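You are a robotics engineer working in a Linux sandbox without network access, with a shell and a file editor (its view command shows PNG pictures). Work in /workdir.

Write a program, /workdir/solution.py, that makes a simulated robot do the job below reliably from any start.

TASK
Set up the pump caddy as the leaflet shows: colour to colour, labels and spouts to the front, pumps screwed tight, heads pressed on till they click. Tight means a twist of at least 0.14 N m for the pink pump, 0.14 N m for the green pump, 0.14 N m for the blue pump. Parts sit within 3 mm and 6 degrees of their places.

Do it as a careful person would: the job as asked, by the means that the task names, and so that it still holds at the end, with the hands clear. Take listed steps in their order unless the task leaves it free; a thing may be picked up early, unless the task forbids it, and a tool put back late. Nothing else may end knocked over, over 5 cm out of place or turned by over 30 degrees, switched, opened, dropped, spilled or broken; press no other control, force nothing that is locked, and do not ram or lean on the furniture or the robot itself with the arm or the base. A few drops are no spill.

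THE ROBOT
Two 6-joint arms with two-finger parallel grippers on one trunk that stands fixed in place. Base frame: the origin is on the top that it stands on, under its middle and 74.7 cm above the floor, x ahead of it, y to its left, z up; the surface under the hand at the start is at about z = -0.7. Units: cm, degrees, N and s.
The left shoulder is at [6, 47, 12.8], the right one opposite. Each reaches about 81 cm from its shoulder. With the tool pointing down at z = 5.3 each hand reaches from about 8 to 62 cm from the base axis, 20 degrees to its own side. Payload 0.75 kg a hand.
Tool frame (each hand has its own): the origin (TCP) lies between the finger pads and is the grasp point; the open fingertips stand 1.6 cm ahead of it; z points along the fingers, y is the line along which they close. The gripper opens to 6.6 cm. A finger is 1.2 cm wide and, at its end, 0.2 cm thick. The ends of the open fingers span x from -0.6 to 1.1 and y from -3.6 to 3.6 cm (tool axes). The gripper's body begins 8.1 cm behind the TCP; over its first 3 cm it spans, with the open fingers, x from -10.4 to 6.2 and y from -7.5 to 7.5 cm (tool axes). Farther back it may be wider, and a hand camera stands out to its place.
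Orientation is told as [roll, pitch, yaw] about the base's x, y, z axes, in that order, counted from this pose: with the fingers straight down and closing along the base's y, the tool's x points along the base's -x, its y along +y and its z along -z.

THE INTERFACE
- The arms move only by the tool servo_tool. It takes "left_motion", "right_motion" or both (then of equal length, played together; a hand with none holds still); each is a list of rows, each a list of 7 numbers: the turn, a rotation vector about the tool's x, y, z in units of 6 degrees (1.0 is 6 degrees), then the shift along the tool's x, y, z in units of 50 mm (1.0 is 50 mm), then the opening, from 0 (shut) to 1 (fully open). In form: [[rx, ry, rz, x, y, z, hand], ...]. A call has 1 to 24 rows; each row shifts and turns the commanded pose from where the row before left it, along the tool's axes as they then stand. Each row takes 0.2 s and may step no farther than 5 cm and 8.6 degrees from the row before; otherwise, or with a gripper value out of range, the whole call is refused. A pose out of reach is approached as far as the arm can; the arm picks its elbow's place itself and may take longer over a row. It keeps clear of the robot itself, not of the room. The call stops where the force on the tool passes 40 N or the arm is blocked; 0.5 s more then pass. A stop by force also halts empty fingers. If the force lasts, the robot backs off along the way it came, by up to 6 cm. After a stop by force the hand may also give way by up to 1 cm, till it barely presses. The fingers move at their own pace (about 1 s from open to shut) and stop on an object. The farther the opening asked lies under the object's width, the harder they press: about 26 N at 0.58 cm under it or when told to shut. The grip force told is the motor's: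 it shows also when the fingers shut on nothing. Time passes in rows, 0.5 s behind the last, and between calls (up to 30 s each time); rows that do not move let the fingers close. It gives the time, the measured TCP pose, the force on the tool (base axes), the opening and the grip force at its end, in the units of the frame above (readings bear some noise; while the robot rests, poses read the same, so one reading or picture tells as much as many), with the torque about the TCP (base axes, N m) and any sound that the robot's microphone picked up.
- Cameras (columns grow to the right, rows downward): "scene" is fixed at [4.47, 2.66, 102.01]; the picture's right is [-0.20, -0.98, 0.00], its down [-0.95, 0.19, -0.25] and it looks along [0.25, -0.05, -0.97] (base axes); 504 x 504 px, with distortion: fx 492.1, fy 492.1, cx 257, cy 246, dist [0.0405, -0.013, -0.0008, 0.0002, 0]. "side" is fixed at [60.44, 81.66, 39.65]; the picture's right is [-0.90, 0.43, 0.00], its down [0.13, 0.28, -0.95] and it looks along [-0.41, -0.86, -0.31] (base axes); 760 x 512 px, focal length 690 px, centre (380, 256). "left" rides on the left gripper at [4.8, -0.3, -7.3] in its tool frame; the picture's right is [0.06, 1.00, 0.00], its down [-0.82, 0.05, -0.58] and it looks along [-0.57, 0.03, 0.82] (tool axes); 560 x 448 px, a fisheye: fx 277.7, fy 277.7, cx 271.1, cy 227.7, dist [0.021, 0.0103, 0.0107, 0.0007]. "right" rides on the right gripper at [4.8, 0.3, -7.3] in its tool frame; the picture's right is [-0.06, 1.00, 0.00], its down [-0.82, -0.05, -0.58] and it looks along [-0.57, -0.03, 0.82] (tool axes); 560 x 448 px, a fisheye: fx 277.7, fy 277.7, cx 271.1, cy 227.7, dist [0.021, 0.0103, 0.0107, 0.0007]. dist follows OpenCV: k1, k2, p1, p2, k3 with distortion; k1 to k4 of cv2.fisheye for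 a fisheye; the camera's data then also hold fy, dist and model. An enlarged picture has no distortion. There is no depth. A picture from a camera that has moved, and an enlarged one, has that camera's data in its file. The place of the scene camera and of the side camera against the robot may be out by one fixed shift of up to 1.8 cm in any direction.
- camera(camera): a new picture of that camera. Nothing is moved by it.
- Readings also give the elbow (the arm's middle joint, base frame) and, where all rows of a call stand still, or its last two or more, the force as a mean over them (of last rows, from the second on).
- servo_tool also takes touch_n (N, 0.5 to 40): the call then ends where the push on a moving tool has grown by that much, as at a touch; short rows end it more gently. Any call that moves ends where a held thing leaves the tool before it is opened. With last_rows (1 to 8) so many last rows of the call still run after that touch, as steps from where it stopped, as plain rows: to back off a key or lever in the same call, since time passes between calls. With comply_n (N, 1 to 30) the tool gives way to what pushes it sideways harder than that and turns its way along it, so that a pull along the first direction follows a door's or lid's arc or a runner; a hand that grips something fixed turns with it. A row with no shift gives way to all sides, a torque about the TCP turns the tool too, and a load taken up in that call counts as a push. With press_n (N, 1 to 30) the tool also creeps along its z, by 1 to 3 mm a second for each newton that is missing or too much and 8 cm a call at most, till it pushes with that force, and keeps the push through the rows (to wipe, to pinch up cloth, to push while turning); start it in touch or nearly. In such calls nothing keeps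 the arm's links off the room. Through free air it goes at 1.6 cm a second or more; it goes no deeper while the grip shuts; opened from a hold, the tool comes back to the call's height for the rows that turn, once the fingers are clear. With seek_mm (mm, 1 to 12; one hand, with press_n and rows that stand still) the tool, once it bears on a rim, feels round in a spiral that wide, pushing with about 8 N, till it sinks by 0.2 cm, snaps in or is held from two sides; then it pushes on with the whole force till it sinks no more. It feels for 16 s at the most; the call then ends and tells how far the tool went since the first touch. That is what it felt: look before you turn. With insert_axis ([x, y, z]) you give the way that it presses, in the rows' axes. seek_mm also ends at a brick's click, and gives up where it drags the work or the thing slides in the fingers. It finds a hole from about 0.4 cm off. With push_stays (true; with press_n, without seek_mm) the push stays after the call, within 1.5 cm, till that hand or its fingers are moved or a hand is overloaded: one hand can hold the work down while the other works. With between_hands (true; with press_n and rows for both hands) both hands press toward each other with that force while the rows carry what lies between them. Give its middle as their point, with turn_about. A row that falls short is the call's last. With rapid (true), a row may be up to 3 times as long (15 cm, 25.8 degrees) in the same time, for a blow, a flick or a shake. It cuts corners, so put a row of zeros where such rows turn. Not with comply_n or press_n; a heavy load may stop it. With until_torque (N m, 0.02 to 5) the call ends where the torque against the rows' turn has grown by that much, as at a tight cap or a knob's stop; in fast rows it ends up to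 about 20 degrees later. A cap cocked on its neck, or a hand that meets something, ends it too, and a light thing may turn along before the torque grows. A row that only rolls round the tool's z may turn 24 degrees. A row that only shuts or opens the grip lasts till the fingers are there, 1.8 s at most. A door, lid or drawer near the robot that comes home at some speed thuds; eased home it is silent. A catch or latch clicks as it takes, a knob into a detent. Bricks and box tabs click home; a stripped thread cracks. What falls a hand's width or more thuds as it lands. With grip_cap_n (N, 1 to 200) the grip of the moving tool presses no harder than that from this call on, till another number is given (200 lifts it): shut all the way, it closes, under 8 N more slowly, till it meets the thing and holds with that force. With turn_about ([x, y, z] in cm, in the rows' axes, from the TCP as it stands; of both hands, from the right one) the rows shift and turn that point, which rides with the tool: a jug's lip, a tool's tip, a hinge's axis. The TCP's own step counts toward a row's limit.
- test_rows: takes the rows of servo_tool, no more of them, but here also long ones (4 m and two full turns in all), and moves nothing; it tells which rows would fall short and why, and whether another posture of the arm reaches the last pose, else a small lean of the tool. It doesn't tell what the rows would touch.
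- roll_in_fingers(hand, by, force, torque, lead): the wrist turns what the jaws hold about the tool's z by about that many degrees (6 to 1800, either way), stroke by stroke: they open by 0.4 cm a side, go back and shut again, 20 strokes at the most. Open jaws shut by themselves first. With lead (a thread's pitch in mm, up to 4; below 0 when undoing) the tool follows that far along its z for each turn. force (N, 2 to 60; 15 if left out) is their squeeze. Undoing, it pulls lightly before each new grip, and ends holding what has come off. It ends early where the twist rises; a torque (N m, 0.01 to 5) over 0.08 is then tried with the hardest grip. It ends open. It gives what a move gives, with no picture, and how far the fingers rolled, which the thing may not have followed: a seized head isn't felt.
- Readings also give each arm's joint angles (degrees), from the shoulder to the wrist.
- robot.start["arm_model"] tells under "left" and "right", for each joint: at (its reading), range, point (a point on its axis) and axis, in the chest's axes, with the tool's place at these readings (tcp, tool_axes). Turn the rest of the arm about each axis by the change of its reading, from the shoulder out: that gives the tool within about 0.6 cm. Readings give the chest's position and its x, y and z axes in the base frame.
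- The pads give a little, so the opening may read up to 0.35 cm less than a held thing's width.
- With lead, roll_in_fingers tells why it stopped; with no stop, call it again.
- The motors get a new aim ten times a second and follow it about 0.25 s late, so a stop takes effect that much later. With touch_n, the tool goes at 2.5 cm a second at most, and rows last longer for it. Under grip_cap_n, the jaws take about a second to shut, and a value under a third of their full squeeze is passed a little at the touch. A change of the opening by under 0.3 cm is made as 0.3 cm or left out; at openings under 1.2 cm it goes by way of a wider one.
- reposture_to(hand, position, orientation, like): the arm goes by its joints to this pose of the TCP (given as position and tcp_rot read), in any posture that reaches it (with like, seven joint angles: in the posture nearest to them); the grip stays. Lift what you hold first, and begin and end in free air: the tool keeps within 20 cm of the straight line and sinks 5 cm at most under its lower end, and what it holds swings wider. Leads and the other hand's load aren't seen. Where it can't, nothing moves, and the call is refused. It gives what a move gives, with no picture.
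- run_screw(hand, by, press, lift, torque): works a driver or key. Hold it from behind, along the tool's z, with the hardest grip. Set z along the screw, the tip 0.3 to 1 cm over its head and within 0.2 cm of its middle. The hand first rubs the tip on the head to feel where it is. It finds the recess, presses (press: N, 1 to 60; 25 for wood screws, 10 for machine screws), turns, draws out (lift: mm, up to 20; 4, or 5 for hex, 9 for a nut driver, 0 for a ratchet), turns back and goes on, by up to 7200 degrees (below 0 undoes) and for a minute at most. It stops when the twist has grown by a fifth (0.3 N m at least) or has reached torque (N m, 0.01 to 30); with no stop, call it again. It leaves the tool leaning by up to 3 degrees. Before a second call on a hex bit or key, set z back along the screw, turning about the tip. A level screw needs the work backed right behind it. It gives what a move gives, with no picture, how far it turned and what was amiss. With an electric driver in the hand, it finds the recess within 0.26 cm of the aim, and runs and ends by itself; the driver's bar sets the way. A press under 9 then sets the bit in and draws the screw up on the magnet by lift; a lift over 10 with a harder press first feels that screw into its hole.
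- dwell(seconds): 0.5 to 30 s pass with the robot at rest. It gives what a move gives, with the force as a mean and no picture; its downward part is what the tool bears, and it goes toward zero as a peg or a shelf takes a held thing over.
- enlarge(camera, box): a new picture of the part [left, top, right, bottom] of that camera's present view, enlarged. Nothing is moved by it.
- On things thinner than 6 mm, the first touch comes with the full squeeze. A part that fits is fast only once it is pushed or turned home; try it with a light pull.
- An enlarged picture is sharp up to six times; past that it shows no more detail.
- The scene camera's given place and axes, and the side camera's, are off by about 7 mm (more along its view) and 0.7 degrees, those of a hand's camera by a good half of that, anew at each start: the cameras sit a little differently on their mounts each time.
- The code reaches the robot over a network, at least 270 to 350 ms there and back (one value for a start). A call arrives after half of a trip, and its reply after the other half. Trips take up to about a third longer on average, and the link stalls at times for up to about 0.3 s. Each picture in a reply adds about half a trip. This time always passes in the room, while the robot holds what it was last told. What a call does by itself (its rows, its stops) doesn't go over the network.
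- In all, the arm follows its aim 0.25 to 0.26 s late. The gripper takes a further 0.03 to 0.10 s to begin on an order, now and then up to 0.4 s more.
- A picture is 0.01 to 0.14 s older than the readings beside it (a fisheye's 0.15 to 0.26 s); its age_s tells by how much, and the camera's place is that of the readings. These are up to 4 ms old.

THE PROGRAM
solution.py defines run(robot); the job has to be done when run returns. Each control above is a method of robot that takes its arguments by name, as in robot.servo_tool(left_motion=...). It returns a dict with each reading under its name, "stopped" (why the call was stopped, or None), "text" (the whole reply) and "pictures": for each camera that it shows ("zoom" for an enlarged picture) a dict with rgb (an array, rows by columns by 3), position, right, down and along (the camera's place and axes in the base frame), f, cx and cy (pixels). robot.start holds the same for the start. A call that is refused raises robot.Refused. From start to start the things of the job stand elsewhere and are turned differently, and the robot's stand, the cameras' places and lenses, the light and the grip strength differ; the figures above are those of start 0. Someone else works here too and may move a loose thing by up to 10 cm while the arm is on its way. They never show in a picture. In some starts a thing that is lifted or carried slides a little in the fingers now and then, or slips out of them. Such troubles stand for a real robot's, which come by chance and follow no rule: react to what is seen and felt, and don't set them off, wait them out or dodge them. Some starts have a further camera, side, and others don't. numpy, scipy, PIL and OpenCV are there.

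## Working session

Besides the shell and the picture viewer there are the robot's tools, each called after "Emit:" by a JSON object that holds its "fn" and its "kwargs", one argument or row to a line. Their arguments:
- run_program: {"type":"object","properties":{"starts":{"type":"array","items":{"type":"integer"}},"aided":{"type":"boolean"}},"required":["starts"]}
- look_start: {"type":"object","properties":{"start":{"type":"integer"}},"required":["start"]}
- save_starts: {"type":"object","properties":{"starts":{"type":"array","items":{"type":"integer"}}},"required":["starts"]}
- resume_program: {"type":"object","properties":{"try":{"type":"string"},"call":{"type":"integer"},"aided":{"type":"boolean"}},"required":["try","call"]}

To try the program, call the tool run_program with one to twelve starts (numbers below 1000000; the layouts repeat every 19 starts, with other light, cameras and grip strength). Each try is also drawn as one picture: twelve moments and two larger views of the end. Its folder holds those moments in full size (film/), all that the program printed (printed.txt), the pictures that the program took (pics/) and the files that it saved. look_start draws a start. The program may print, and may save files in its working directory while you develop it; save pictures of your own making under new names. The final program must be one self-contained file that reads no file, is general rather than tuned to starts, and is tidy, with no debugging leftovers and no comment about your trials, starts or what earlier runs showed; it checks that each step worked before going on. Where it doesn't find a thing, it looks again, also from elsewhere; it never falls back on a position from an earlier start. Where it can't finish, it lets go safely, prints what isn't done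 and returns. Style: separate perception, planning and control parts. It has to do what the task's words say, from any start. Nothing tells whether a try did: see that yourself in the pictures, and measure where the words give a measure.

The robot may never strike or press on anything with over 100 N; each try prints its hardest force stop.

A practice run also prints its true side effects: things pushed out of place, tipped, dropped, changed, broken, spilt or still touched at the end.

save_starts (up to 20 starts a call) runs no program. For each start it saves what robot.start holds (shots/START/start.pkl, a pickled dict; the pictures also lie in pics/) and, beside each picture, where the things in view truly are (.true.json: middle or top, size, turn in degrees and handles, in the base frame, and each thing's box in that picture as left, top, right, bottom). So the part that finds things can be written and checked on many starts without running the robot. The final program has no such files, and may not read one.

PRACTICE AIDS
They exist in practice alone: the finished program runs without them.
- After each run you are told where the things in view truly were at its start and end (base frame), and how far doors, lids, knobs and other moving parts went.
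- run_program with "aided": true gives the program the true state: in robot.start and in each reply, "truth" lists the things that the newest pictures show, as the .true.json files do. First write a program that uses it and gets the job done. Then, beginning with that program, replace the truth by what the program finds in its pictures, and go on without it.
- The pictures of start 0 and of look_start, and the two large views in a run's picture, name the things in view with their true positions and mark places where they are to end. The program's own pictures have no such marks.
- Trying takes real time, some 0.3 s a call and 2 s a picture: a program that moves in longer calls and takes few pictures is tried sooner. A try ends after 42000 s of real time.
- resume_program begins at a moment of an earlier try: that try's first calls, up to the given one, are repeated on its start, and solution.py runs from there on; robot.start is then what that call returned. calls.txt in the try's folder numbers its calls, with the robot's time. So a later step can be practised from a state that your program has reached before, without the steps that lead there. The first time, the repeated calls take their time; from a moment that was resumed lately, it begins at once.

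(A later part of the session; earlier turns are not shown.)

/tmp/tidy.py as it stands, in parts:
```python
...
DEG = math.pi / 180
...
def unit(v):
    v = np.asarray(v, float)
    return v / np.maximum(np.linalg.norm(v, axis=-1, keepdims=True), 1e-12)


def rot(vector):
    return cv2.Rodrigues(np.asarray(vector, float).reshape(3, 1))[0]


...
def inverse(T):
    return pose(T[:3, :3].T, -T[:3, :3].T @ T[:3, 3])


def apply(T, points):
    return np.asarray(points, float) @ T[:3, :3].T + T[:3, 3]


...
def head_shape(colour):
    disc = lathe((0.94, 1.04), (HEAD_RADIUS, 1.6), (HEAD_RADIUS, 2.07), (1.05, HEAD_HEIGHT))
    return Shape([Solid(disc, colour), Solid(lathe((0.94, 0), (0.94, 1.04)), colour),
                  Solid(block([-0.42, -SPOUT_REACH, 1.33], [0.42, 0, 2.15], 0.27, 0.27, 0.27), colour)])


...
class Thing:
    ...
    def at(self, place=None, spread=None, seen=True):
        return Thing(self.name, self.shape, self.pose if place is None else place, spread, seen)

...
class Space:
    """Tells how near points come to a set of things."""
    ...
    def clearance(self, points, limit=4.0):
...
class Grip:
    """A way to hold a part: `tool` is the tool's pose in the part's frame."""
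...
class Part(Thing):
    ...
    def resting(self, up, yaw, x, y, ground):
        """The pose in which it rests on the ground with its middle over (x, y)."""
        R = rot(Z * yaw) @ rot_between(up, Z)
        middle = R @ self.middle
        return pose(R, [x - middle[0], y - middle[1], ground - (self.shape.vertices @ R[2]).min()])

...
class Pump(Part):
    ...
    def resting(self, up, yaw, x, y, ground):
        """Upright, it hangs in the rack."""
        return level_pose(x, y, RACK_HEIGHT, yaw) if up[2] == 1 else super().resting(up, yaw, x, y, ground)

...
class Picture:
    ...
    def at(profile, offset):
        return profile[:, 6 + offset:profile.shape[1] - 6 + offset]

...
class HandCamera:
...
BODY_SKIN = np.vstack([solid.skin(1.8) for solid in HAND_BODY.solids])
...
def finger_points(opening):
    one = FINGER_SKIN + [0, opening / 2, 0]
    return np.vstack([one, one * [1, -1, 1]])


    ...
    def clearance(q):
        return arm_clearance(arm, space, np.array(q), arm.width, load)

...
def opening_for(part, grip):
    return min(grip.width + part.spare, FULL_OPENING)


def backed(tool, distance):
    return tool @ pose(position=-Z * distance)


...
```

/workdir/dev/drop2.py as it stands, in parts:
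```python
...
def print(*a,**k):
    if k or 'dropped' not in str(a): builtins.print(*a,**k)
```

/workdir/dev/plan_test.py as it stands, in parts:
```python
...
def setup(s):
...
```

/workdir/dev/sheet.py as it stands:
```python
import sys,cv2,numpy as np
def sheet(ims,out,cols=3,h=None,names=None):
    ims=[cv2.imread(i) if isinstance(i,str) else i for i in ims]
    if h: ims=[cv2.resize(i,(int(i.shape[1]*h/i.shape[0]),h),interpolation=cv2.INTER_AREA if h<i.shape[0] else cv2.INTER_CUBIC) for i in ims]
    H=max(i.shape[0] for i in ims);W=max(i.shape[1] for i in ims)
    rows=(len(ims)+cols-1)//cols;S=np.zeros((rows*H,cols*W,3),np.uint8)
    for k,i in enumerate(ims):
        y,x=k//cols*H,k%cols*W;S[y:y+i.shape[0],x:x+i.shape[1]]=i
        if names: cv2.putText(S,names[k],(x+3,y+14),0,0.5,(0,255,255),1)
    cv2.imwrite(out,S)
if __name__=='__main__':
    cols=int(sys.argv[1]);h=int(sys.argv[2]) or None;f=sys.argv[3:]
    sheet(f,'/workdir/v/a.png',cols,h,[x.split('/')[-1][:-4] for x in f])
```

```bash
cd /workdir/dev && python3 kv.py 041_start1051 4 380 1 522,530,538,545,547,549,563,576 && sed -n 583,673p ../runs/041_start1051/log.txt | cut -c1-150 | grep -v "sup 0.[0-4]"
```

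```text
[530 999] fix left sup 0.81 n 24 [-0.01 -0.00  0.03  0.01  0.01 -0.02]
[530 999] TROUBLE pink head the pink head is not where it was
[537 1013] measure caddy sup 0.86 n 179 [-0.00 -0.01 -0.00  0.00 -0.00  0.04] at [-0.00 -0.01 -0.00]
[538 1013] measure pink head sup 0.87 n 92 [-0.08 -0.07 -0.03 -0.01 -0.01  0.63] at [ 0.14 19.42 -0.03]
[538 1013] pink head cand 0.86 sup 0.87 [ 0.14 19.42 -0.03] [-0.00 -0.00  1.00]
[538 1013] measure pink head sup 0.88 n 93 [-0.21 -0.08 -0.05 -0.02 -0.02  0.62] at [ 0.14 19.42 -0.05]
[538 1013] pink head cand 0.83 sup 0.88 [ 0.14 19.42 -0.05] [-0.00 -0.00  1.00]
[541 1021] fix left sup 0.77 n 116 [ 0.01  0.04 -0.01 -0.00 -0.01  0.04]
[541 1021] measure trough sup 0.95 n 114 [-0.02  0.01 -0.04 -0.25 -0.18 -0.15] at [-0.05 -3.37  2.56]
[541 1021] inspect trough True True False (array([-0.05, -3.37,  2.56]), '-0.1')
[541 1021] measure pink bottle sup 0.98 n 90 [ 0.06  0.08  0.05 -0.10  0.10 -1.15] at [-7.23  2.71  0.85]
[541 1021] pink bottle side 0 coloured 0.00 facing 0.62 [ 0.56  0.53  0.50]
[541 1021] inspect pink bottle True True False (array([-7.23,  2.71,  0.85]), '-1.8')
[541 1021] measure green bottle sup 0.95 n 77 [-0.07 -0.02 -0.01 -0.12 -0.03 -2.51] at [ 0.06  2.77  0.79]
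[541 1021] green bottle side 0 coloured 0.00 facing 0.60 [ 0.60  0.60  0.58]
[541 1021] inspect green bottle True True False (array([ 0.06,  2.77,  0.79]), '-2.4')
[541 1021] measure blue bottle sup 1.00 n 23 [ 0.02  0.02 -0.01 -0.01  0.03 -3.21] at [ 7.17  2.68  0.79]
[541 1021] blue bottle side 3 coloured 0.91 facing 0.47 [ 0.15  0.22  0.30]
[541 1021] inspect blue bottle True True True (array([ 7.17,  2.68,  0.79]), '-2.0')
[543 1024] fix left sup 0.66 n 107 [ 0.00  0.00  0.03  0.01 -0.02 -0.00]
[543 1024] measure blue bottle sup 0.97 n 63 [ 0.05  0.03  0.06 -0.09  0.00 -0.51] at [ 7.22  2.71  0.86]
[543 1024] blue bottle side 0 coloured 0.00 facing 0.67 [ 0.68  0.66  0.65]
[543 1024] inspect blue bottle True True False (array([ 7.22,  2.71,  0.86]), '-2.5')
[545 1029] fix left sup 0.82 n 14 [-0.00 -0.03  0.02 -0.08 -0.02 -0.04]
[545 1029] measure pink head sup 0.51 n 24 [-0.03  0.07  0.09  0.65  0.62 -0.64] at [  0.33  19.23   0.09]
[545 1029] measure pink head sup 0.59 n 27 [ 0.18  0.07 -0.39  2.40  1.77 -3.15] at [ 0.10 19.59 -0.03]
[545 1029] measure pink head sup 0.70 n 32 [ 0.44  0.44 -0.89 12.34 -0.49 -4.72] at [ 0.87 19.74 -1.25]
[545 1029] measure pink head sup 0.80 n 35 [ 0.36  0.16 -0.91  4.07 -0.59  0.29] at [ 0.61 19.84 -0.91]
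[545 1029] measure pink head sup 0.87 n 39 [-0.02 -0.07  0.15  0.24 -0.93 -0.46] at [  0.82  20.08   1.69]
[545 1029] measure pink head sup 0.76 n 34 [ 0.04 -0.07  0.17  4.19 -0.19  1.93] at [  1.18  21.01   0.09]
[545 1029] measure pink head sup 0.91 n 41 [ 0.03 -0.35  0.43  2.53  4.82  4.73] at [  0.60  19.92   1.84]
[545 1029] measure pink head sup 0.93 n 42 [ 0.01 -0.41  0.58 -1.49  7.15  4.69] at [  0.59  19.89   1.81]
[545 1029] measure pink head sup 0.85 n 39 [ 0.06 -0.03 -0.08 -2.73 -6.40 -0.86] at [  0.83  20.70   0.92]
[545 1029] measure pink head sup 0.89 n 42 [ 0.14  0.06 -0.20 -4.00 -0.01  0.43] at [  0.85  20.72   0.89]
[545 1029] measure pink head sup 0.79 n 37 [ 0.07  0.03 -0.12 -2.00 -3.46 -2.43] at [  0.59  20.51   0.99]
[545 1029] measure pink head sup 0.89 n 41 [-0.11 -0.01  0.01 -7.35 -0.11  2.81] at [  0.46  19.40   2.29]
[545 1029] measure pink head sup 0.80 n 39 [-0.02 -0.00  0.12  0.02  2.61  1.29] at [  1.23  20.80   0.66]
[545 1029] measure pink head sup 0.69 n 33 [ 0.08 -0.07  0.05  1.00  1.72  0.04] at [  0.75  20.46   1.79]
[545 1029] examine pink head (array([  0.83,  20.70,   0.92]), array([ 0.98,  0.20,  0.01]))
[547 1036] fix left sup 0.70 n 34 [ 0.00 -0.01  0.01 -0.00  0.02  0.03]
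[547 1036] measure pink head sup 0.51 n 22 [ 0.02 -0.09  0.00 -0.05 -0.08 -0.38] at [  0.85  20.61   0.93]
[547 1036] measure pink head sup 0.56 n 22 [  0.36   0.17   0.04   0.02   5.02 -10.47] at [  0.88  20.53   1.02]
[547 1036] measure pink head sup 0.88 n 37 [-0.14  0.06  0.13 -4.17 -0.35 -0.12] at [  0.61  19.49   2.16]
[547 1036] examine pink head (array([  0.61,  19.49,   2.16]), array([ 0.01,  0.06, -1.00]))
[549 1043] fix left sup 0.70 n 9 [ 0.01 -0.04  0.00 -0.08 -0.02  0.04]
[549 1043] measure pink head sup 0.84 n 38 [-0.09  0.08 -0.01  0.40 -1.47 -0.08] at [  0.52  19.57   2.15]
[549 1043] measure pink head sup 0.82 n 37 [-0.09  0.09 -0.02  0.36 -1.46 -0.12] at [  0.52  19.58   2.14]
[549 1043] measure pink head sup 0.80 n 37 [ 0.08  0.07  0.32  2.05  7.00 -2.84] at [  0.44  19.66   2.10]
[549 1043] measure pink head sup 0.84 n 38 [ -0.38   0.06  -0.21  -1.26 -13.68  -0.22] at [  0.54  19.43   2.25]
[549 1043] measure pink head sup 0.83 n 38 [-0.24 -0.04 -0.04  8.06 -8.97 -1.48] at [  0.48  19.70   2.09]
[549 1043] measure pink head sup 0.87 n 39 [ 0.01  0.19  0.10 -8.21  3.17  0.13] at [  0.51  19.42   2.23]
[549 1043] measure pink head sup 0.78 n 35 [ 0.08 -0.15  0.10  0.97  4.10  2.82] at [  0.42  19.73   2.10]
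[549 1043] measure pink head sup 0.70 n 31 [-0.06  0.02  0.10  3.55 -1.02 -0.64] at [  0.34  20.26   1.70]
[549 1043] measure pink head sup 0.71 n 32 [ 0.09  0.10 -0.11 -2.05  3.95  0.23] at [  0.43  19.63   2.28]
[549 1043] measure pink head sup 0.84 n 38 [-0.16  0.14  0.01 -4.65 -2.81 -1.69] at [  0.60  19.15   2.49]
[549 1043] measure pink head sup 0.86 n 38 [-0.11 -0.13  0.38  2.85 -3.06 -4.93] at [  0.48  19.75   1.93]
[549 1043] measure pink head sup 0.86 n 38 [ 0.11  0.11  0.10 -7.31  5.88  4.84] at [  0.45  19.35   2.26]
[549 1043] measure pink head sup 0.67 n 31 [-0.14 -0.03  0.29  4.08 -0.15 -0.02] at [  0.44  20.30   1.00]
[549 1043] measure pink head sup 0.69 n 31 [ 0.03  0.01 -0.05  0.51 -1.58 -2.20] at [  0.75  20.10   1.85]
[549 1043] measure pink head sup 0.65 n 30 [-0.18  0.09  0.06  0.72 -0.31 -1.69] at [  0.96  17.28   3.53]
[549 1043] measure pink head sup 0.72 n 34 [ 0.20  0.09  0.00 -3.37  5.29  3.10] at [  0.61  18.88   2.85]
[549 1043] examine pink head (array([  0.52,  19.57,   2.15]), array([-0.01,  0.04, -1.00]))
```

View /workdir/v/a.png

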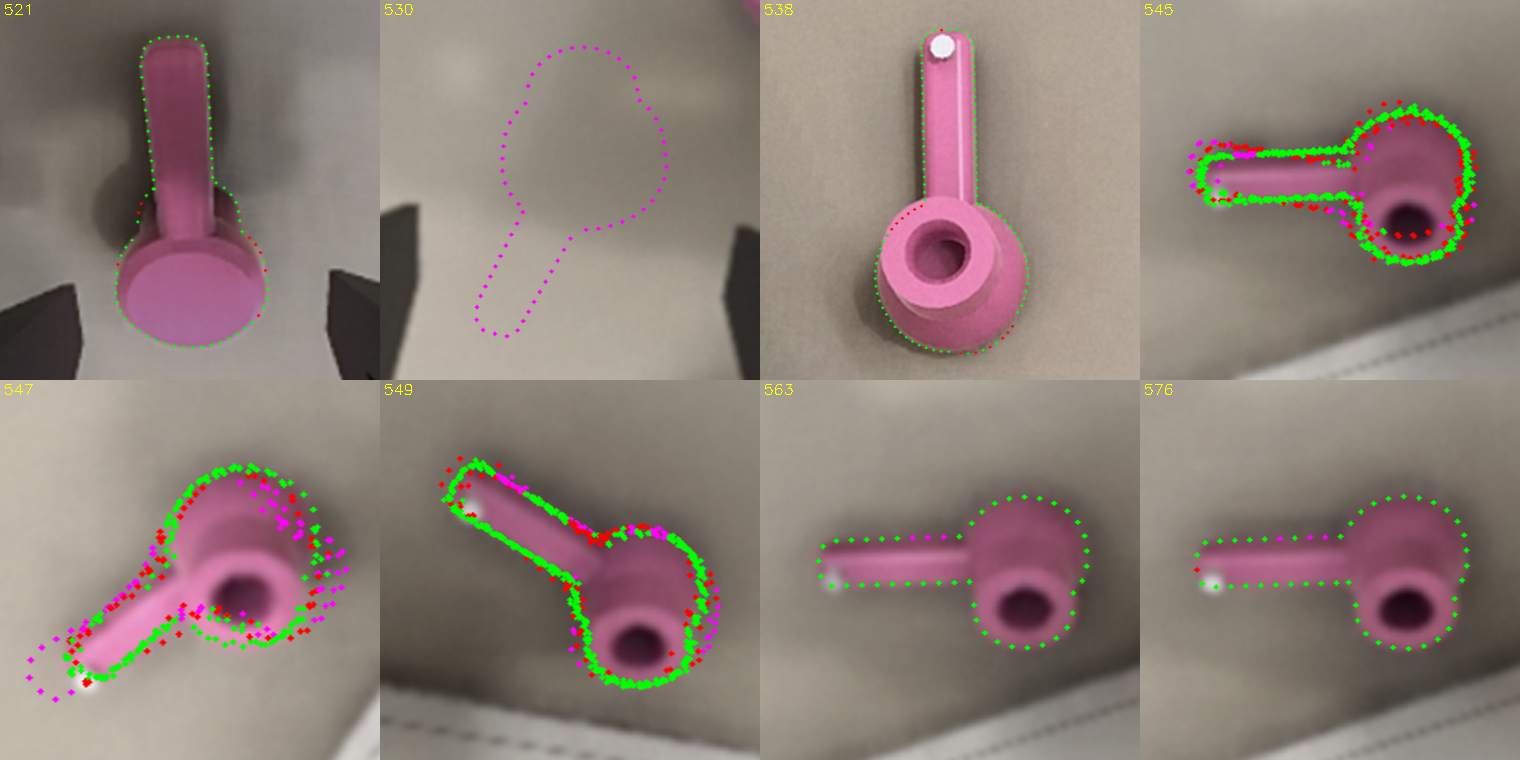

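```bash
cd /workdir/dev && sed -n 556,587p ../runs/041_start1051/log.txt | cut -c1-150; sed -n 515,533p ../runs/041_start1051/calls.txt | cut -c1-140; python3 kv.py 041_start1051 3 400 0 512,521,523,530,536,537
```

```text
[501 922] LEG pink head right lean -15 at [ 0.00  0.00  1.75] cost 5.68 False [  7.52  16.00   0.00]
[503 945] fix right sup 0.93 n 57 [ 0.00  0.04  0.04  0.04 -0.00 -0.02]
[503 945] measure pink head sup 0.99 n 70 [ 0.00  0.03  0.00 -0.06  0.01  0.10] at [ 17.50   4.07   0.01]
[505 947] fix right sup 0.99 n 47 [ 0.03 -0.02  0.03  0.01 -0.02  0.04]
[505 947] measure pink head sup 1.00 n 78 [ 0.04 -0.01  0.04 -0.10  0.02  0.11] at [ 17.53   4.06   0.05]
[506 950] push left [-0.05  0.06 -0.08  0.28  0.07  0.13] F [0.7, 1.8, 3.2] w 3.67
[507 951] push left [-0.01  0.04  0.05  0.32  0.11 -0.02] F [0.3, 1.1, 3.7] w 3.67
[507 951] settled 0 [-0.01  0.04  0.05  0.32  0.11 -0.02]
[508 953] gripped pink head 2.34 32.7
[509 953] measure pink head sup 0.97 n 83 [ 0.00  0.00 -0.03 -0.52  0.01  0.22] at [ 17.52   4.05   0.02]
[509 953] fix right sup 0.89 n 21 [ 0.05 -0.01 -0.01  0.04 -0.03  0.05]
[513 964] measure pink head sup 0.94 n 81 [ 0.00  0.01 -0.01 -0.04 -0.28 -0.04] at [  7.57  15.97   2.07]
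[513 964] fix right sup 0.76 n 19 [ 0.01 -0.01  0.04 -0.06 -0.00  0.02]
[514 966] settled 0 [-0.03 -0.04 -0.18 -0.31 -0.05 -0.29]
[515 967] push left [ 0.03 -0.05 -0.51 -0.35 -0.20 -0.15] F [-3.4, -2.2, 2.0] w 2.34
[516 969] push left [-0.08  0.00 -0.19 -0.26 -0.06  0.16] F [4.0, 3.8, 2.5] w 2.34
[517 971] push left [ 0.25 -0.29 -0.93 -0.94 -0.81  0.20] F [-4.9, -6.6, 0.3] w 2.34
[521 975] fix right sup 0.74 n 14 [ 0.02 -0.01  0.02 -0.03 -0.00  0.02]
[521 975] measure pink head sup 0.37 n 36 [-0.02  0.07 -0.03  0.04 -0.02 -0.78] at [  7.80  16.15   1.88]
[521 975] measure pink head sup 0.41 n 41 [-0.02  0.11 -0.00  0.02  0.02 -1.43] at [  7.81  16.19   1.91]
[521 975] measure pink head sup 0.90 n 74 [-0.46  0.23 -1.94  0.91 -3.89 -0.16] at [ 7.36 16.31 -0.03]
[521 975] along? pink head [-0.46  0.23 -1.94]
[523 978] fix right sup 0.90 n 29 [-0.03 -0.00  0.04 -0.06 -0.00 -0.03]
[523 978] measure pink head sup 0.69 n 48 [-0.06  0.02 -0.21  0.01 -0.07  0.16] at [  7.22  16.31   0.15]
[523 978] measure pink head sup 0.69 n 48 [-0.06  0.01 -0.21  0.02 -0.08  0.19] at [  7.22  16.31   0.14]
[523 978] measure pink head sup 0.88 n 61 [-0.04 -0.01 -0.43 -0.87 -2.00  0.25] at [ 7.24 16.28 -0.08]
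[523 978] LEG pink head left lean -15 at [ 0.00  0.00  1.75] cost 0.60 True [-7.04  2.66 12.46]
[530 999] fix left sup 0.81 n 24 [-0.01 -0.00  0.03  0.01  0.01 -0.02]
[530 999] measure pink head sup 0.00 n 0 [ 0.00  0.00  0.00  0.00  0.00  0.00] at [ 7.24 16.28 -0.08]
[530 999] measure pink head sup 0.00 n 0 [ 0.00  0.00  0.00  0.00  0.00  0.00] at [ 7.24 16.28 -0.08]
[530 999] measure pink head sup 0.00 n 0 [ 0.00  0.00  0.00  0.00  0.00  0.00] at [ 7.24 16.28 -0.08]
[530 999] TROUBLE pink head the pink head is not where it was
515 967.4 s servo_tool
516 969.2 s servo_tool
517 970.8 s servo_tool
518 972.2 s servo_tool
519 973.4 s servo_tool
520 975.0 s servo_tool
521 975.3 s camera
522 977.5 s servo_tool
523 977.8 s camera
524 980.1 s reposture_to
525 985.8 s servo_tool
526 989.0 s servo_tool
527 990.0 s reposture_to
528 995.6 s servo_tool
529 998.8 s servo_tool
530 999.1 s camera
531 1000.9 s servo_tool
532 1002.1 s servo_tool
533 1004.1 s servo_tool
```

View /workdir/v/a.png

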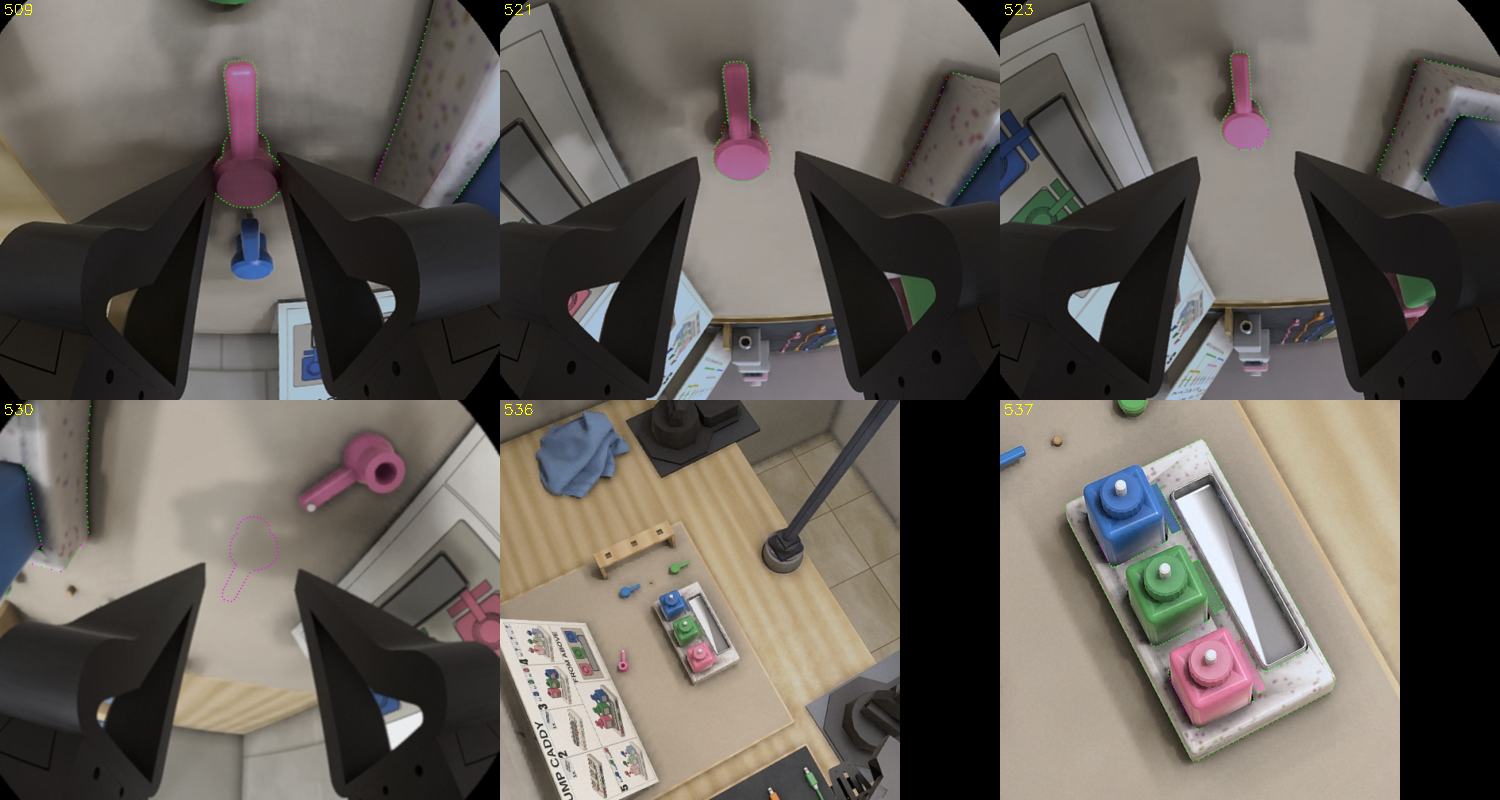

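```bash
cd /workdir; ls -d runs/0{17,22,23,24,25,26,27,29,30,31,36,37,38,39,40,41}_* | wc -l; grep -H "not where it was" runs/0{17,22,23,24,25,26,27,29,30,31,36,37,38,39,40,41}_*/printed.txt | sed 's#runs/##; s#/printed.txt:Setback: the##; s/ is not where.*//' | sort | uniq -c; cd dev; python3 kv.py 041_start11 4 380 0 516,521,523,529,535,541,561,563
```

```text
163
      9 017_start44/printed.txt:blue bottle: the blue bottle
     10 017_start48/printed.txt:blue pump: the blue pump
      1 017_start48/printed.txt:trough: the trough
      5 022_start193 blue bottle
      3 022_start193 green bottle
      3 022_start193 pink bottle
      2 022_start207 trough
      1 023_start192 pink head
      1 023_start201 pink head
      1 023_start207 trough
      1 024_start201 green head
      1 027_start401 trough
      1 027_start402 trough
      1 027_start407 trough
      1 027_start412 green bottle
      1 027_start413 trough
      1 027_start416 trough
      1 030_start202 trough
      1 031_start438 pink head
      1 031_start443 pink head
      1 036_start441 pink head
      1 037_start452 pink head
      1 037_start457 pink head
      1 037_start458 green bottle
      1 037_start458 trough
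      1 038_start467 trough
      1 039_start472 trough
      1 039_start479 green bottle
      1 039_start479 pink head
      1 041_start1051 pink head
      1 041_start11 pink head
```

View /workdir/v/a.png

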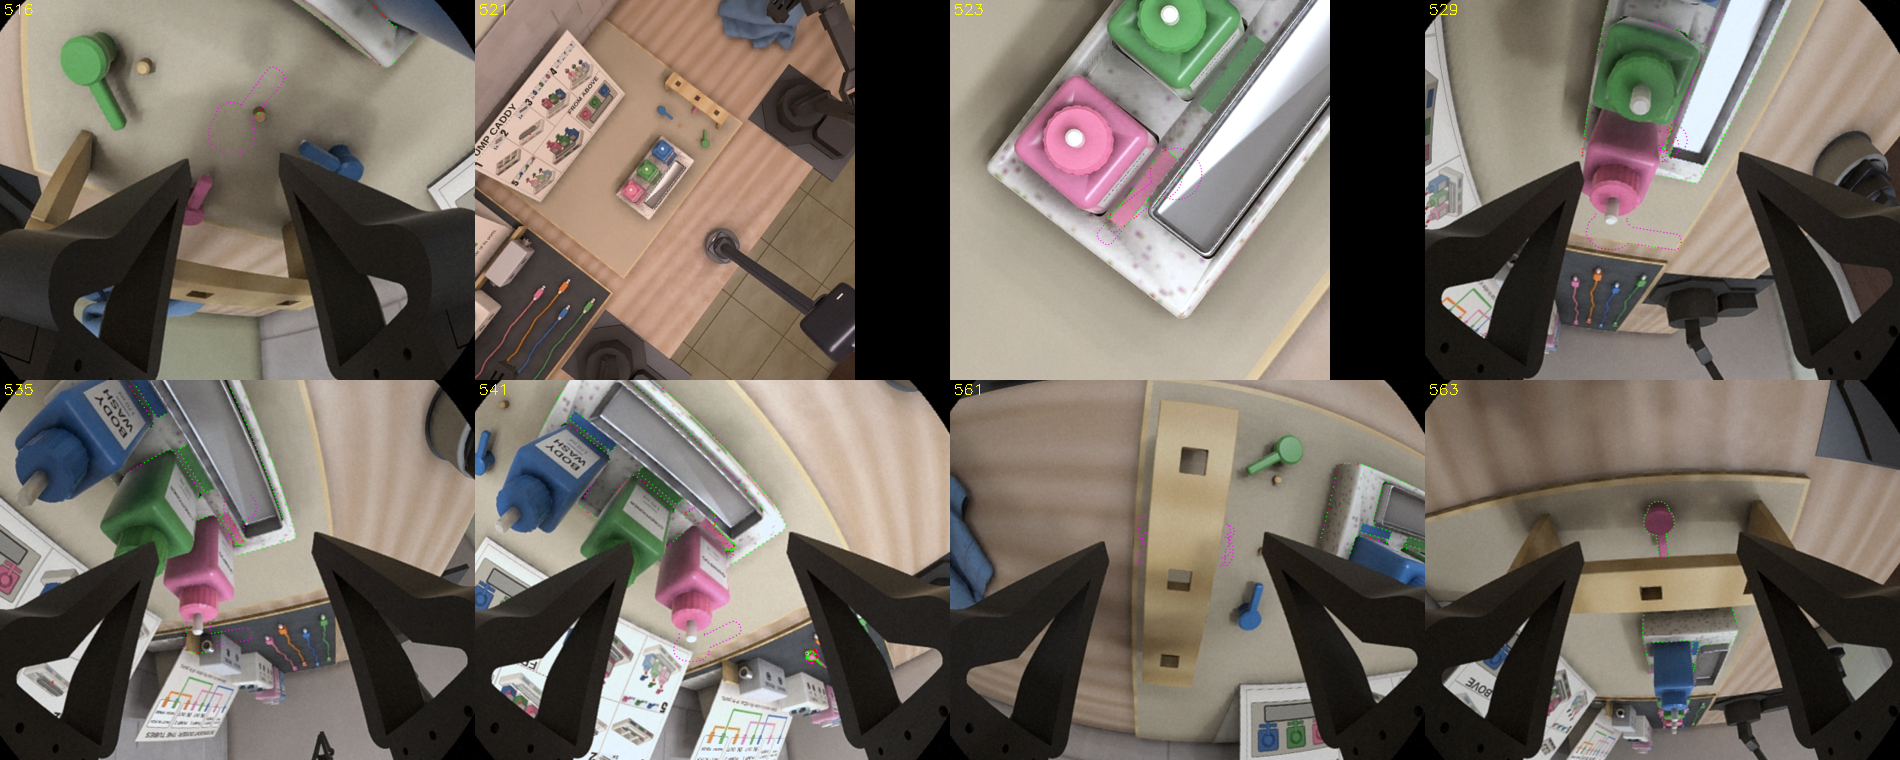

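```bash
cd /workdir/dev && cp -r ../src ../bak/src_041 && python3 - <<'EOF'
from dv import *
v=head_shape('pink').vertices; H=ConvexHull(v); com=np.array([0,-.5,1.4])
for eq,s in zip(H.equations,H.simplices):
    a,b,c=v[s]; area=np.linalg.norm(np.cross(b-a,c-a))/2
    if area>1: print(eq,'area %.1f'%area,v[s].ravel())
EOF
cat t27.py
```

```text
[ 0.96 -0.21 -0.19 -0.92] area 3.2 [ 0.93 -0.15  0.00  1.23 -0.20  1.60  0.41 -4.03  1.60]
[-0.96 -0.21 -0.19 -0.92] area 3.2 [-0.93 -0.15  0.00 -1.23 -0.20  1.60 -0.41 -4.03  1.60]
# random dropped poses: does the planner find a way?
from plan_test import *
kind,seed,N=sys.argv[1],int(sys.argv[2]),int(sys.argv[3]); rng=np.random.default_rng(seed); fails=0
for n in range(N):
    s=rng.integers(19); W,arms=setup(s)
    step={'t':0,'b':1,'e':1,'p':2,'h':3,'u':3}[kind]
    for q in sum(W.steps[:step],[]): q.pose=q.seat; q.seated=True
    p=W.steps[step][rng.integers(len(W.steps[step]))]
    for q in W.steps[step]:
        if q is not p and (q.seat[0,3]>p.seat[0,3])==(step==1): q.pose=q.seat; q.seated=True
    sp=Space(W.obstacles(p))
    while 1:
        x,y=(rng.uniform(-42,18),rng.uniform(-18,22)) if step<2 else (rng.uniform(-15,28),rng.uniform(-10,16))
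        up={'t':Z,'b':Y,'e':unit([1,1,0]),'p':p.ups[-1],'h':p.flanks[rng.integers(2)] if kind=='h' else 0,'u':-Z}[kind]
        p.pose=p.resting(up,rng.uniform(0,6.3),x,y,ground_level(x,y))
        if sp.clearance(apply(p.pose,p.shape.skin))>-0.05: break
    txt='L%d %s (%.0f,%.0f) yaw %.0f: '%(s,p.name,x,y,heading(p.pose[:3,2 if kind in 'bep' else 1])/DEG); t0=time.time()
    for k in range(5):
        p.label_known=p.upright
        try: leg=GripPlanner(arms,W,p).plan({})
        except Trouble as t: txt+='FAIL'; fails+=1; break
        txt+='%s%d@%.1f/%.1f%s'%(leg.arm.side[0].upper(),leg.grip.lean,leg.grip.point[2],leg.cost,'' if leg.final else '>(%d,%d)'%tuple(leg.end[:2,3])); p.pose=leg.end
        if leg.final: break
    if 'FAIL' in txt or k>1 or len(sys.argv)>4: print(txt,'%.0fs'%(time.time()-t0),flush=True)
print('fails',fails,'of',N)
```

```bash
cd /workdir/dev && cat > t80.py <<'EOF'
from plan_test import *
W,arms=setup(4); p=W.heads[0]; own=Space([p.at(np.eye(4))]); F=unit([.96,.21,.19])
def rep(g,ups,name):
    op=opening_for(p,g); pts=np.vstack([finger_points(op),BODY_SKIN])
    fit=min(own.clearance(apply(backed(g.tool,b),pts)) for b in (0,1.5,3)); shut=own.clearance(apply(g.tool,finger_points(g.width+.2)))
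    out=[]
    for up in ups:
        T=p.resting(up,0,0,0,0)@g.tool
        out.append('tips %.2f body %.2f'%(apply(T,finger_points(op))[:,2].min(),apply(T,BODY_SKIN)[:,2].min()))
    print(name,'fit %.2f shut %.2f'%(fit,shut),*out,sep=' | ',end=' ')
for z0,pz in ((.4,1.1),(.45,1.2)):
  for c,sg in ((12,1),(192,-1)):
    for lean in (120,125,130,135):
        g=Grip([0,0,z0],c,sg*lean,[.3,0,pz],1.88); rep(g,(-Z,F),f'hub {z0} {pz} {c} {sg*lean}'); print()
for off,x0,pz in ((0,0,1.4),(0,0,1.45),(6,0,1.2),(12,0,.9),(12,0,1.)):
  for c,sg in ((off,1),(180+off,-1)):
    for lean in (30,40,48):
        g=Grip([x0,-1.49,1.75],c,sg*lean,[.3,0,pz],5.47); rep(g,(F,Z),f'end {off} {pz} {c} {sg*lean}')
        n=rot(Z*off*DEG)@Y; print('tip',apply(inverse(g.tool),np.array([0,-3.9,1.74])-.32*n)[[0,2]],'disc',apply(inverse(g.tool),1.25*n+1.83*Z)[[0,2]])
EOF
python3 t80.py
```

```text
hub 0.4 1.1 12 120 | fit 0.29 shut 0.09 | tips 1.26 body 0.84 | tips 0.32 body 1.31 
hub 0.4 1.1 12 125 | fit 0.27 shut 0.07 | tips 1.24 body 1.71 | tips 0.32 body 0.05 
hub 0.4 1.1 12 130 | fit 0.26 shut 0.06 | tips 1.23 body 2.59 | tips 0.33 body -1.20 
hub 0.4 1.1 12 135 | fit 0.26 shut 0.04 | tips 1.23 body 3.46 | tips 0.34 body -2.44 
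hub 0.4 1.1 192 -120 | fit 0.29 shut 0.09 | tips 1.26 body -2.52 | tips 0.32 body 3.25 
hub 0.4 1.1 192 -125 | fit 0.27 shut 0.07 | tips 1.24 body -1.30 | tips 0.33 body 2.39 
hub 0.4 1.1 192 -130 | fit 0.26 shut 0.06 | tips 1.23 body -0.06 | tips 0.33 body 1.52 
hub 0.4 1.1 192 -135 | fit 0.26 shut 0.04 | tips 1.23 body 1.19 | tips 0.34 body 0.65 
hub 0.45 1.2 12 120 | fit 0.29 shut 0.08 | tips 1.26 body 0.84 | tips 0.41 body 1.39 
hub 0.45 1.2 12 125 | fit 0.28 shut 0.07 | tips 1.25 body 1.72 | tips 0.40 body 0.13 
hub 0.45 1.2 12 130 | fit 0.28 shut 0.06 | tips 1.25 body 2.60 | tips 0.40 body -1.13 
hub 0.45 1.2 12 135 | fit 0.28 shut 0.06 | tips 1.25 body 3.48 | tips 0.41 body -2.37 
hub 0.45 1.2 192 -120 | fit 0.29 shut 0.08 | tips 1.26 body -2.52 | tips 0.41 body 3.34 
hub 0.45 1.2 192 -125 | fit 0.28 shut 0.06 | tips 1.25 body -1.29 | tips 0.40 body 2.47 
hub 0.45 1.2 192 -130 | fit 0.28 shut 0.06 | tips 1.25 body -0.05 | tips 0.40 body 1.59 
hub 0.45 1.2 192 -135 | fit 0.28 shut 0.06 | tips 1.25 body 1.21 | tips 0.41 body 0.71 
end 0 1.4 0 30 | fit 0.57 shut 0.12 | tips -0.26 body 1.71 | tips 1.35 body 5.06 tip [ 0.29  1.41] disc [ 0.34  1.33]
end 0 1.4 0 40 | fit 0.57 shut 0.11 | tips -0.22 body 3.42 | tips 1.30 body 2.53 tip [ 0.29  1.41] disc [ 0.35  1.34]
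end 0 1.4 0 48 | fit 0.57 shut 0.13 | tips -0.19 body 4.74 | tips 1.28 body 0.49 tip [ 0.29  1.41] disc [ 0.36  1.35]
end 0 1.4 180 -30 | fit 0.57 shut 0.12 | tips -0.26 body -1.03 | tips 1.35 body 6.07 tip [ 0.31  1.41] disc [ 0.26  1.33]
end 0 1.4 180 -40 | fit 0.57 shut 0.11 | tips -0.22 body 1.47 | tips 1.31 body 4.39 tip [ 0.31  1.41] disc [ 0.25  1.34]
end 0 1.4 180 -48 | fit 0.57 shut 0.12 | tips -0.19 body 3.45 | tips 1.28 body 2.99 tip [ 0.31  1.41] disc [ 0.24  1.35]
end 0 1.45 0 30 | fit 0.57 shut 0.13 | tips -0.22 body 1.74 | tips 1.39 body 5.10 tip [ 0.30  1.46] disc [ 0.34  1.38]
end 0 1.45 0 40 | fit 0.57 shut 0.11 | tips -0.19 body 3.46 | tips 1.34 body 2.57 tip [ 0.29  1.46] disc [ 0.35  1.39]
end 0 1.45 0 48 | fit 0.57 shut 0.11 | tips -0.15 body 4.78 | tips 1.31 body 0.52 tip [ 0.29  1.46] disc [ 0.36  1.40]
end 0 1.45 180 -30 | fit 0.57 shut 0.13 | tips -0.22 body -0.99 | tips 1.39 body 6.12 tip [ 0.31  1.46] disc [ 0.26  1.38]
end 0 1.45 180 -40 | fit 0.57 shut 0.11 | tips -0.19 body 1.51 | tips 1.34 body 4.43 tip [ 0.31  1.46] disc [ 0.25  1.39]
end 0 1.45 180 -48 | fit 0.57 shut 0.11 | tips -0.15 body 3.49 | tips 1.31 body 3.02 tip [ 0.31  1.46] disc [ 0.24  1.40]
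end 6 1.2 6 30 | fit 0.57 shut 0.16 | tips -0.03 body 1.71 | tips 1.18 body 4.89 tip [ 0.51  1.33] disc [ 0.21  1.05]
end 6 1.2 6 40 | fit 0.56 shut 0.15 | tips -0.02 body 3.44 | tips 1.15 body 2.38 tip [ 0.49  1.37] disc [ 0.23  1.04]
end 6 1.2 6 48 | fit 0.55 shut 0.15 | tips -0.01 body 4.76 | tips 1.14 body 0.36 tip [ 0.46  1.39] disc [ 0.26  1.03]
end 6 1.2 186 -30 | fit 0.57 shut 0.13 | tips -0.03 body -0.96 | tips 1.18 body 5.90 tip [ 0.09  1.33] disc [ 0.39  1.05]
end 6 1.2 186 -40 | fit 0.56 shut 0.13 | tips -0.03 body 1.55 | tips 1.15 body 4.24 tip [ 0.11  1.37] disc [ 0.37  1.04]
end 6 1.2 186 -48 | fit 0.55 shut 0.12 | tips -0.01 body 3.54 | tips 1.15 body 2.85 tip [ 0.14  1.39] disc [ 0.34  1.03]
end 12 0.9 12 30 | fit 0.64 shut 0.18 | tips 0.13 body 1.66 | tips 0.92 body 4.63 tip [ 0.73  1.16] disc [ 0.07  0.68]
end 12 0.9 12 40 | fit 0.63 shut 0.18 | tips 0.10 body 3.36 | tips 0.92 body 2.15 tip [ 0.68  1.23] disc [ 0.11  0.64]
end 12 0.9 12 48 | fit 0.63 shut 0.18 | tips 0.10 body 4.67 | tips 0.94 body 0.16 tip [ 0.63  1.28] disc [ 0.15  0.62]
end 12 0.9 192 -30 | fit 0.61 shut 0.18 | tips 0.13 body -0.92 | tips 0.92 body 5.64 tip [-0.13  1.16] disc [ 0.53  0.68]
end 12 0.9 192 -40 | fit 0.63 shut 0.21 | tips 0.10 body 1.57 | tips 0.92 body 4.01 tip [-0.08  1.23] disc [ 0.49  0.64]
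end 12 0.9 192 -48 | fit 0.64 shut 0.21 | tips 0.10 body 3.56 | tips 0.95 body 2.65 tip [-0.03  1.28] disc [ 0.45  0.62]
end 12 1.0 12 30 | fit 0.63 shut 0.17 | tips 0.20 body 1.73 | tips 1.00 body 4.71 tip [ 0.73  1.26] disc [ 0.07  0.78]
end 12 1.0 12 40 | fit 0.63 shut 0.18 | tips 0.18 body 3.44 | tips 1.00 body 2.23 tip [ 0.68  1.33] disc [ 0.11  0.74]
end 12 1.0 12 48 | fit 0.63 shut 0.18 | tips 0.18 body 4.75 | tips 1.01 body 0.22 tip [ 0.63  1.38] disc [ 0.15  0.72]
end 12 1.0 192 -30 | fit 0.62 shut 0.16 | tips 0.20 body -0.85 | tips 1.00 body 5.73 tip [-0.13  1.26] disc [ 0.53  0.78]
end 12 1.0 192 -40 | fit 0.61 shut 0.16 | tips 0.18 body 1.65 | tips 1.00 body 4.09 tip [-0.08  1.33] disc [ 0.49  0.74]
end 12 1.0 192 -48 | fit 0.63 shut 0.20 | tips 0.18 body 3.64 | tips 1.01 body 2.72 tip [-0.03  1.38] disc [ 0.45  0.72]
```

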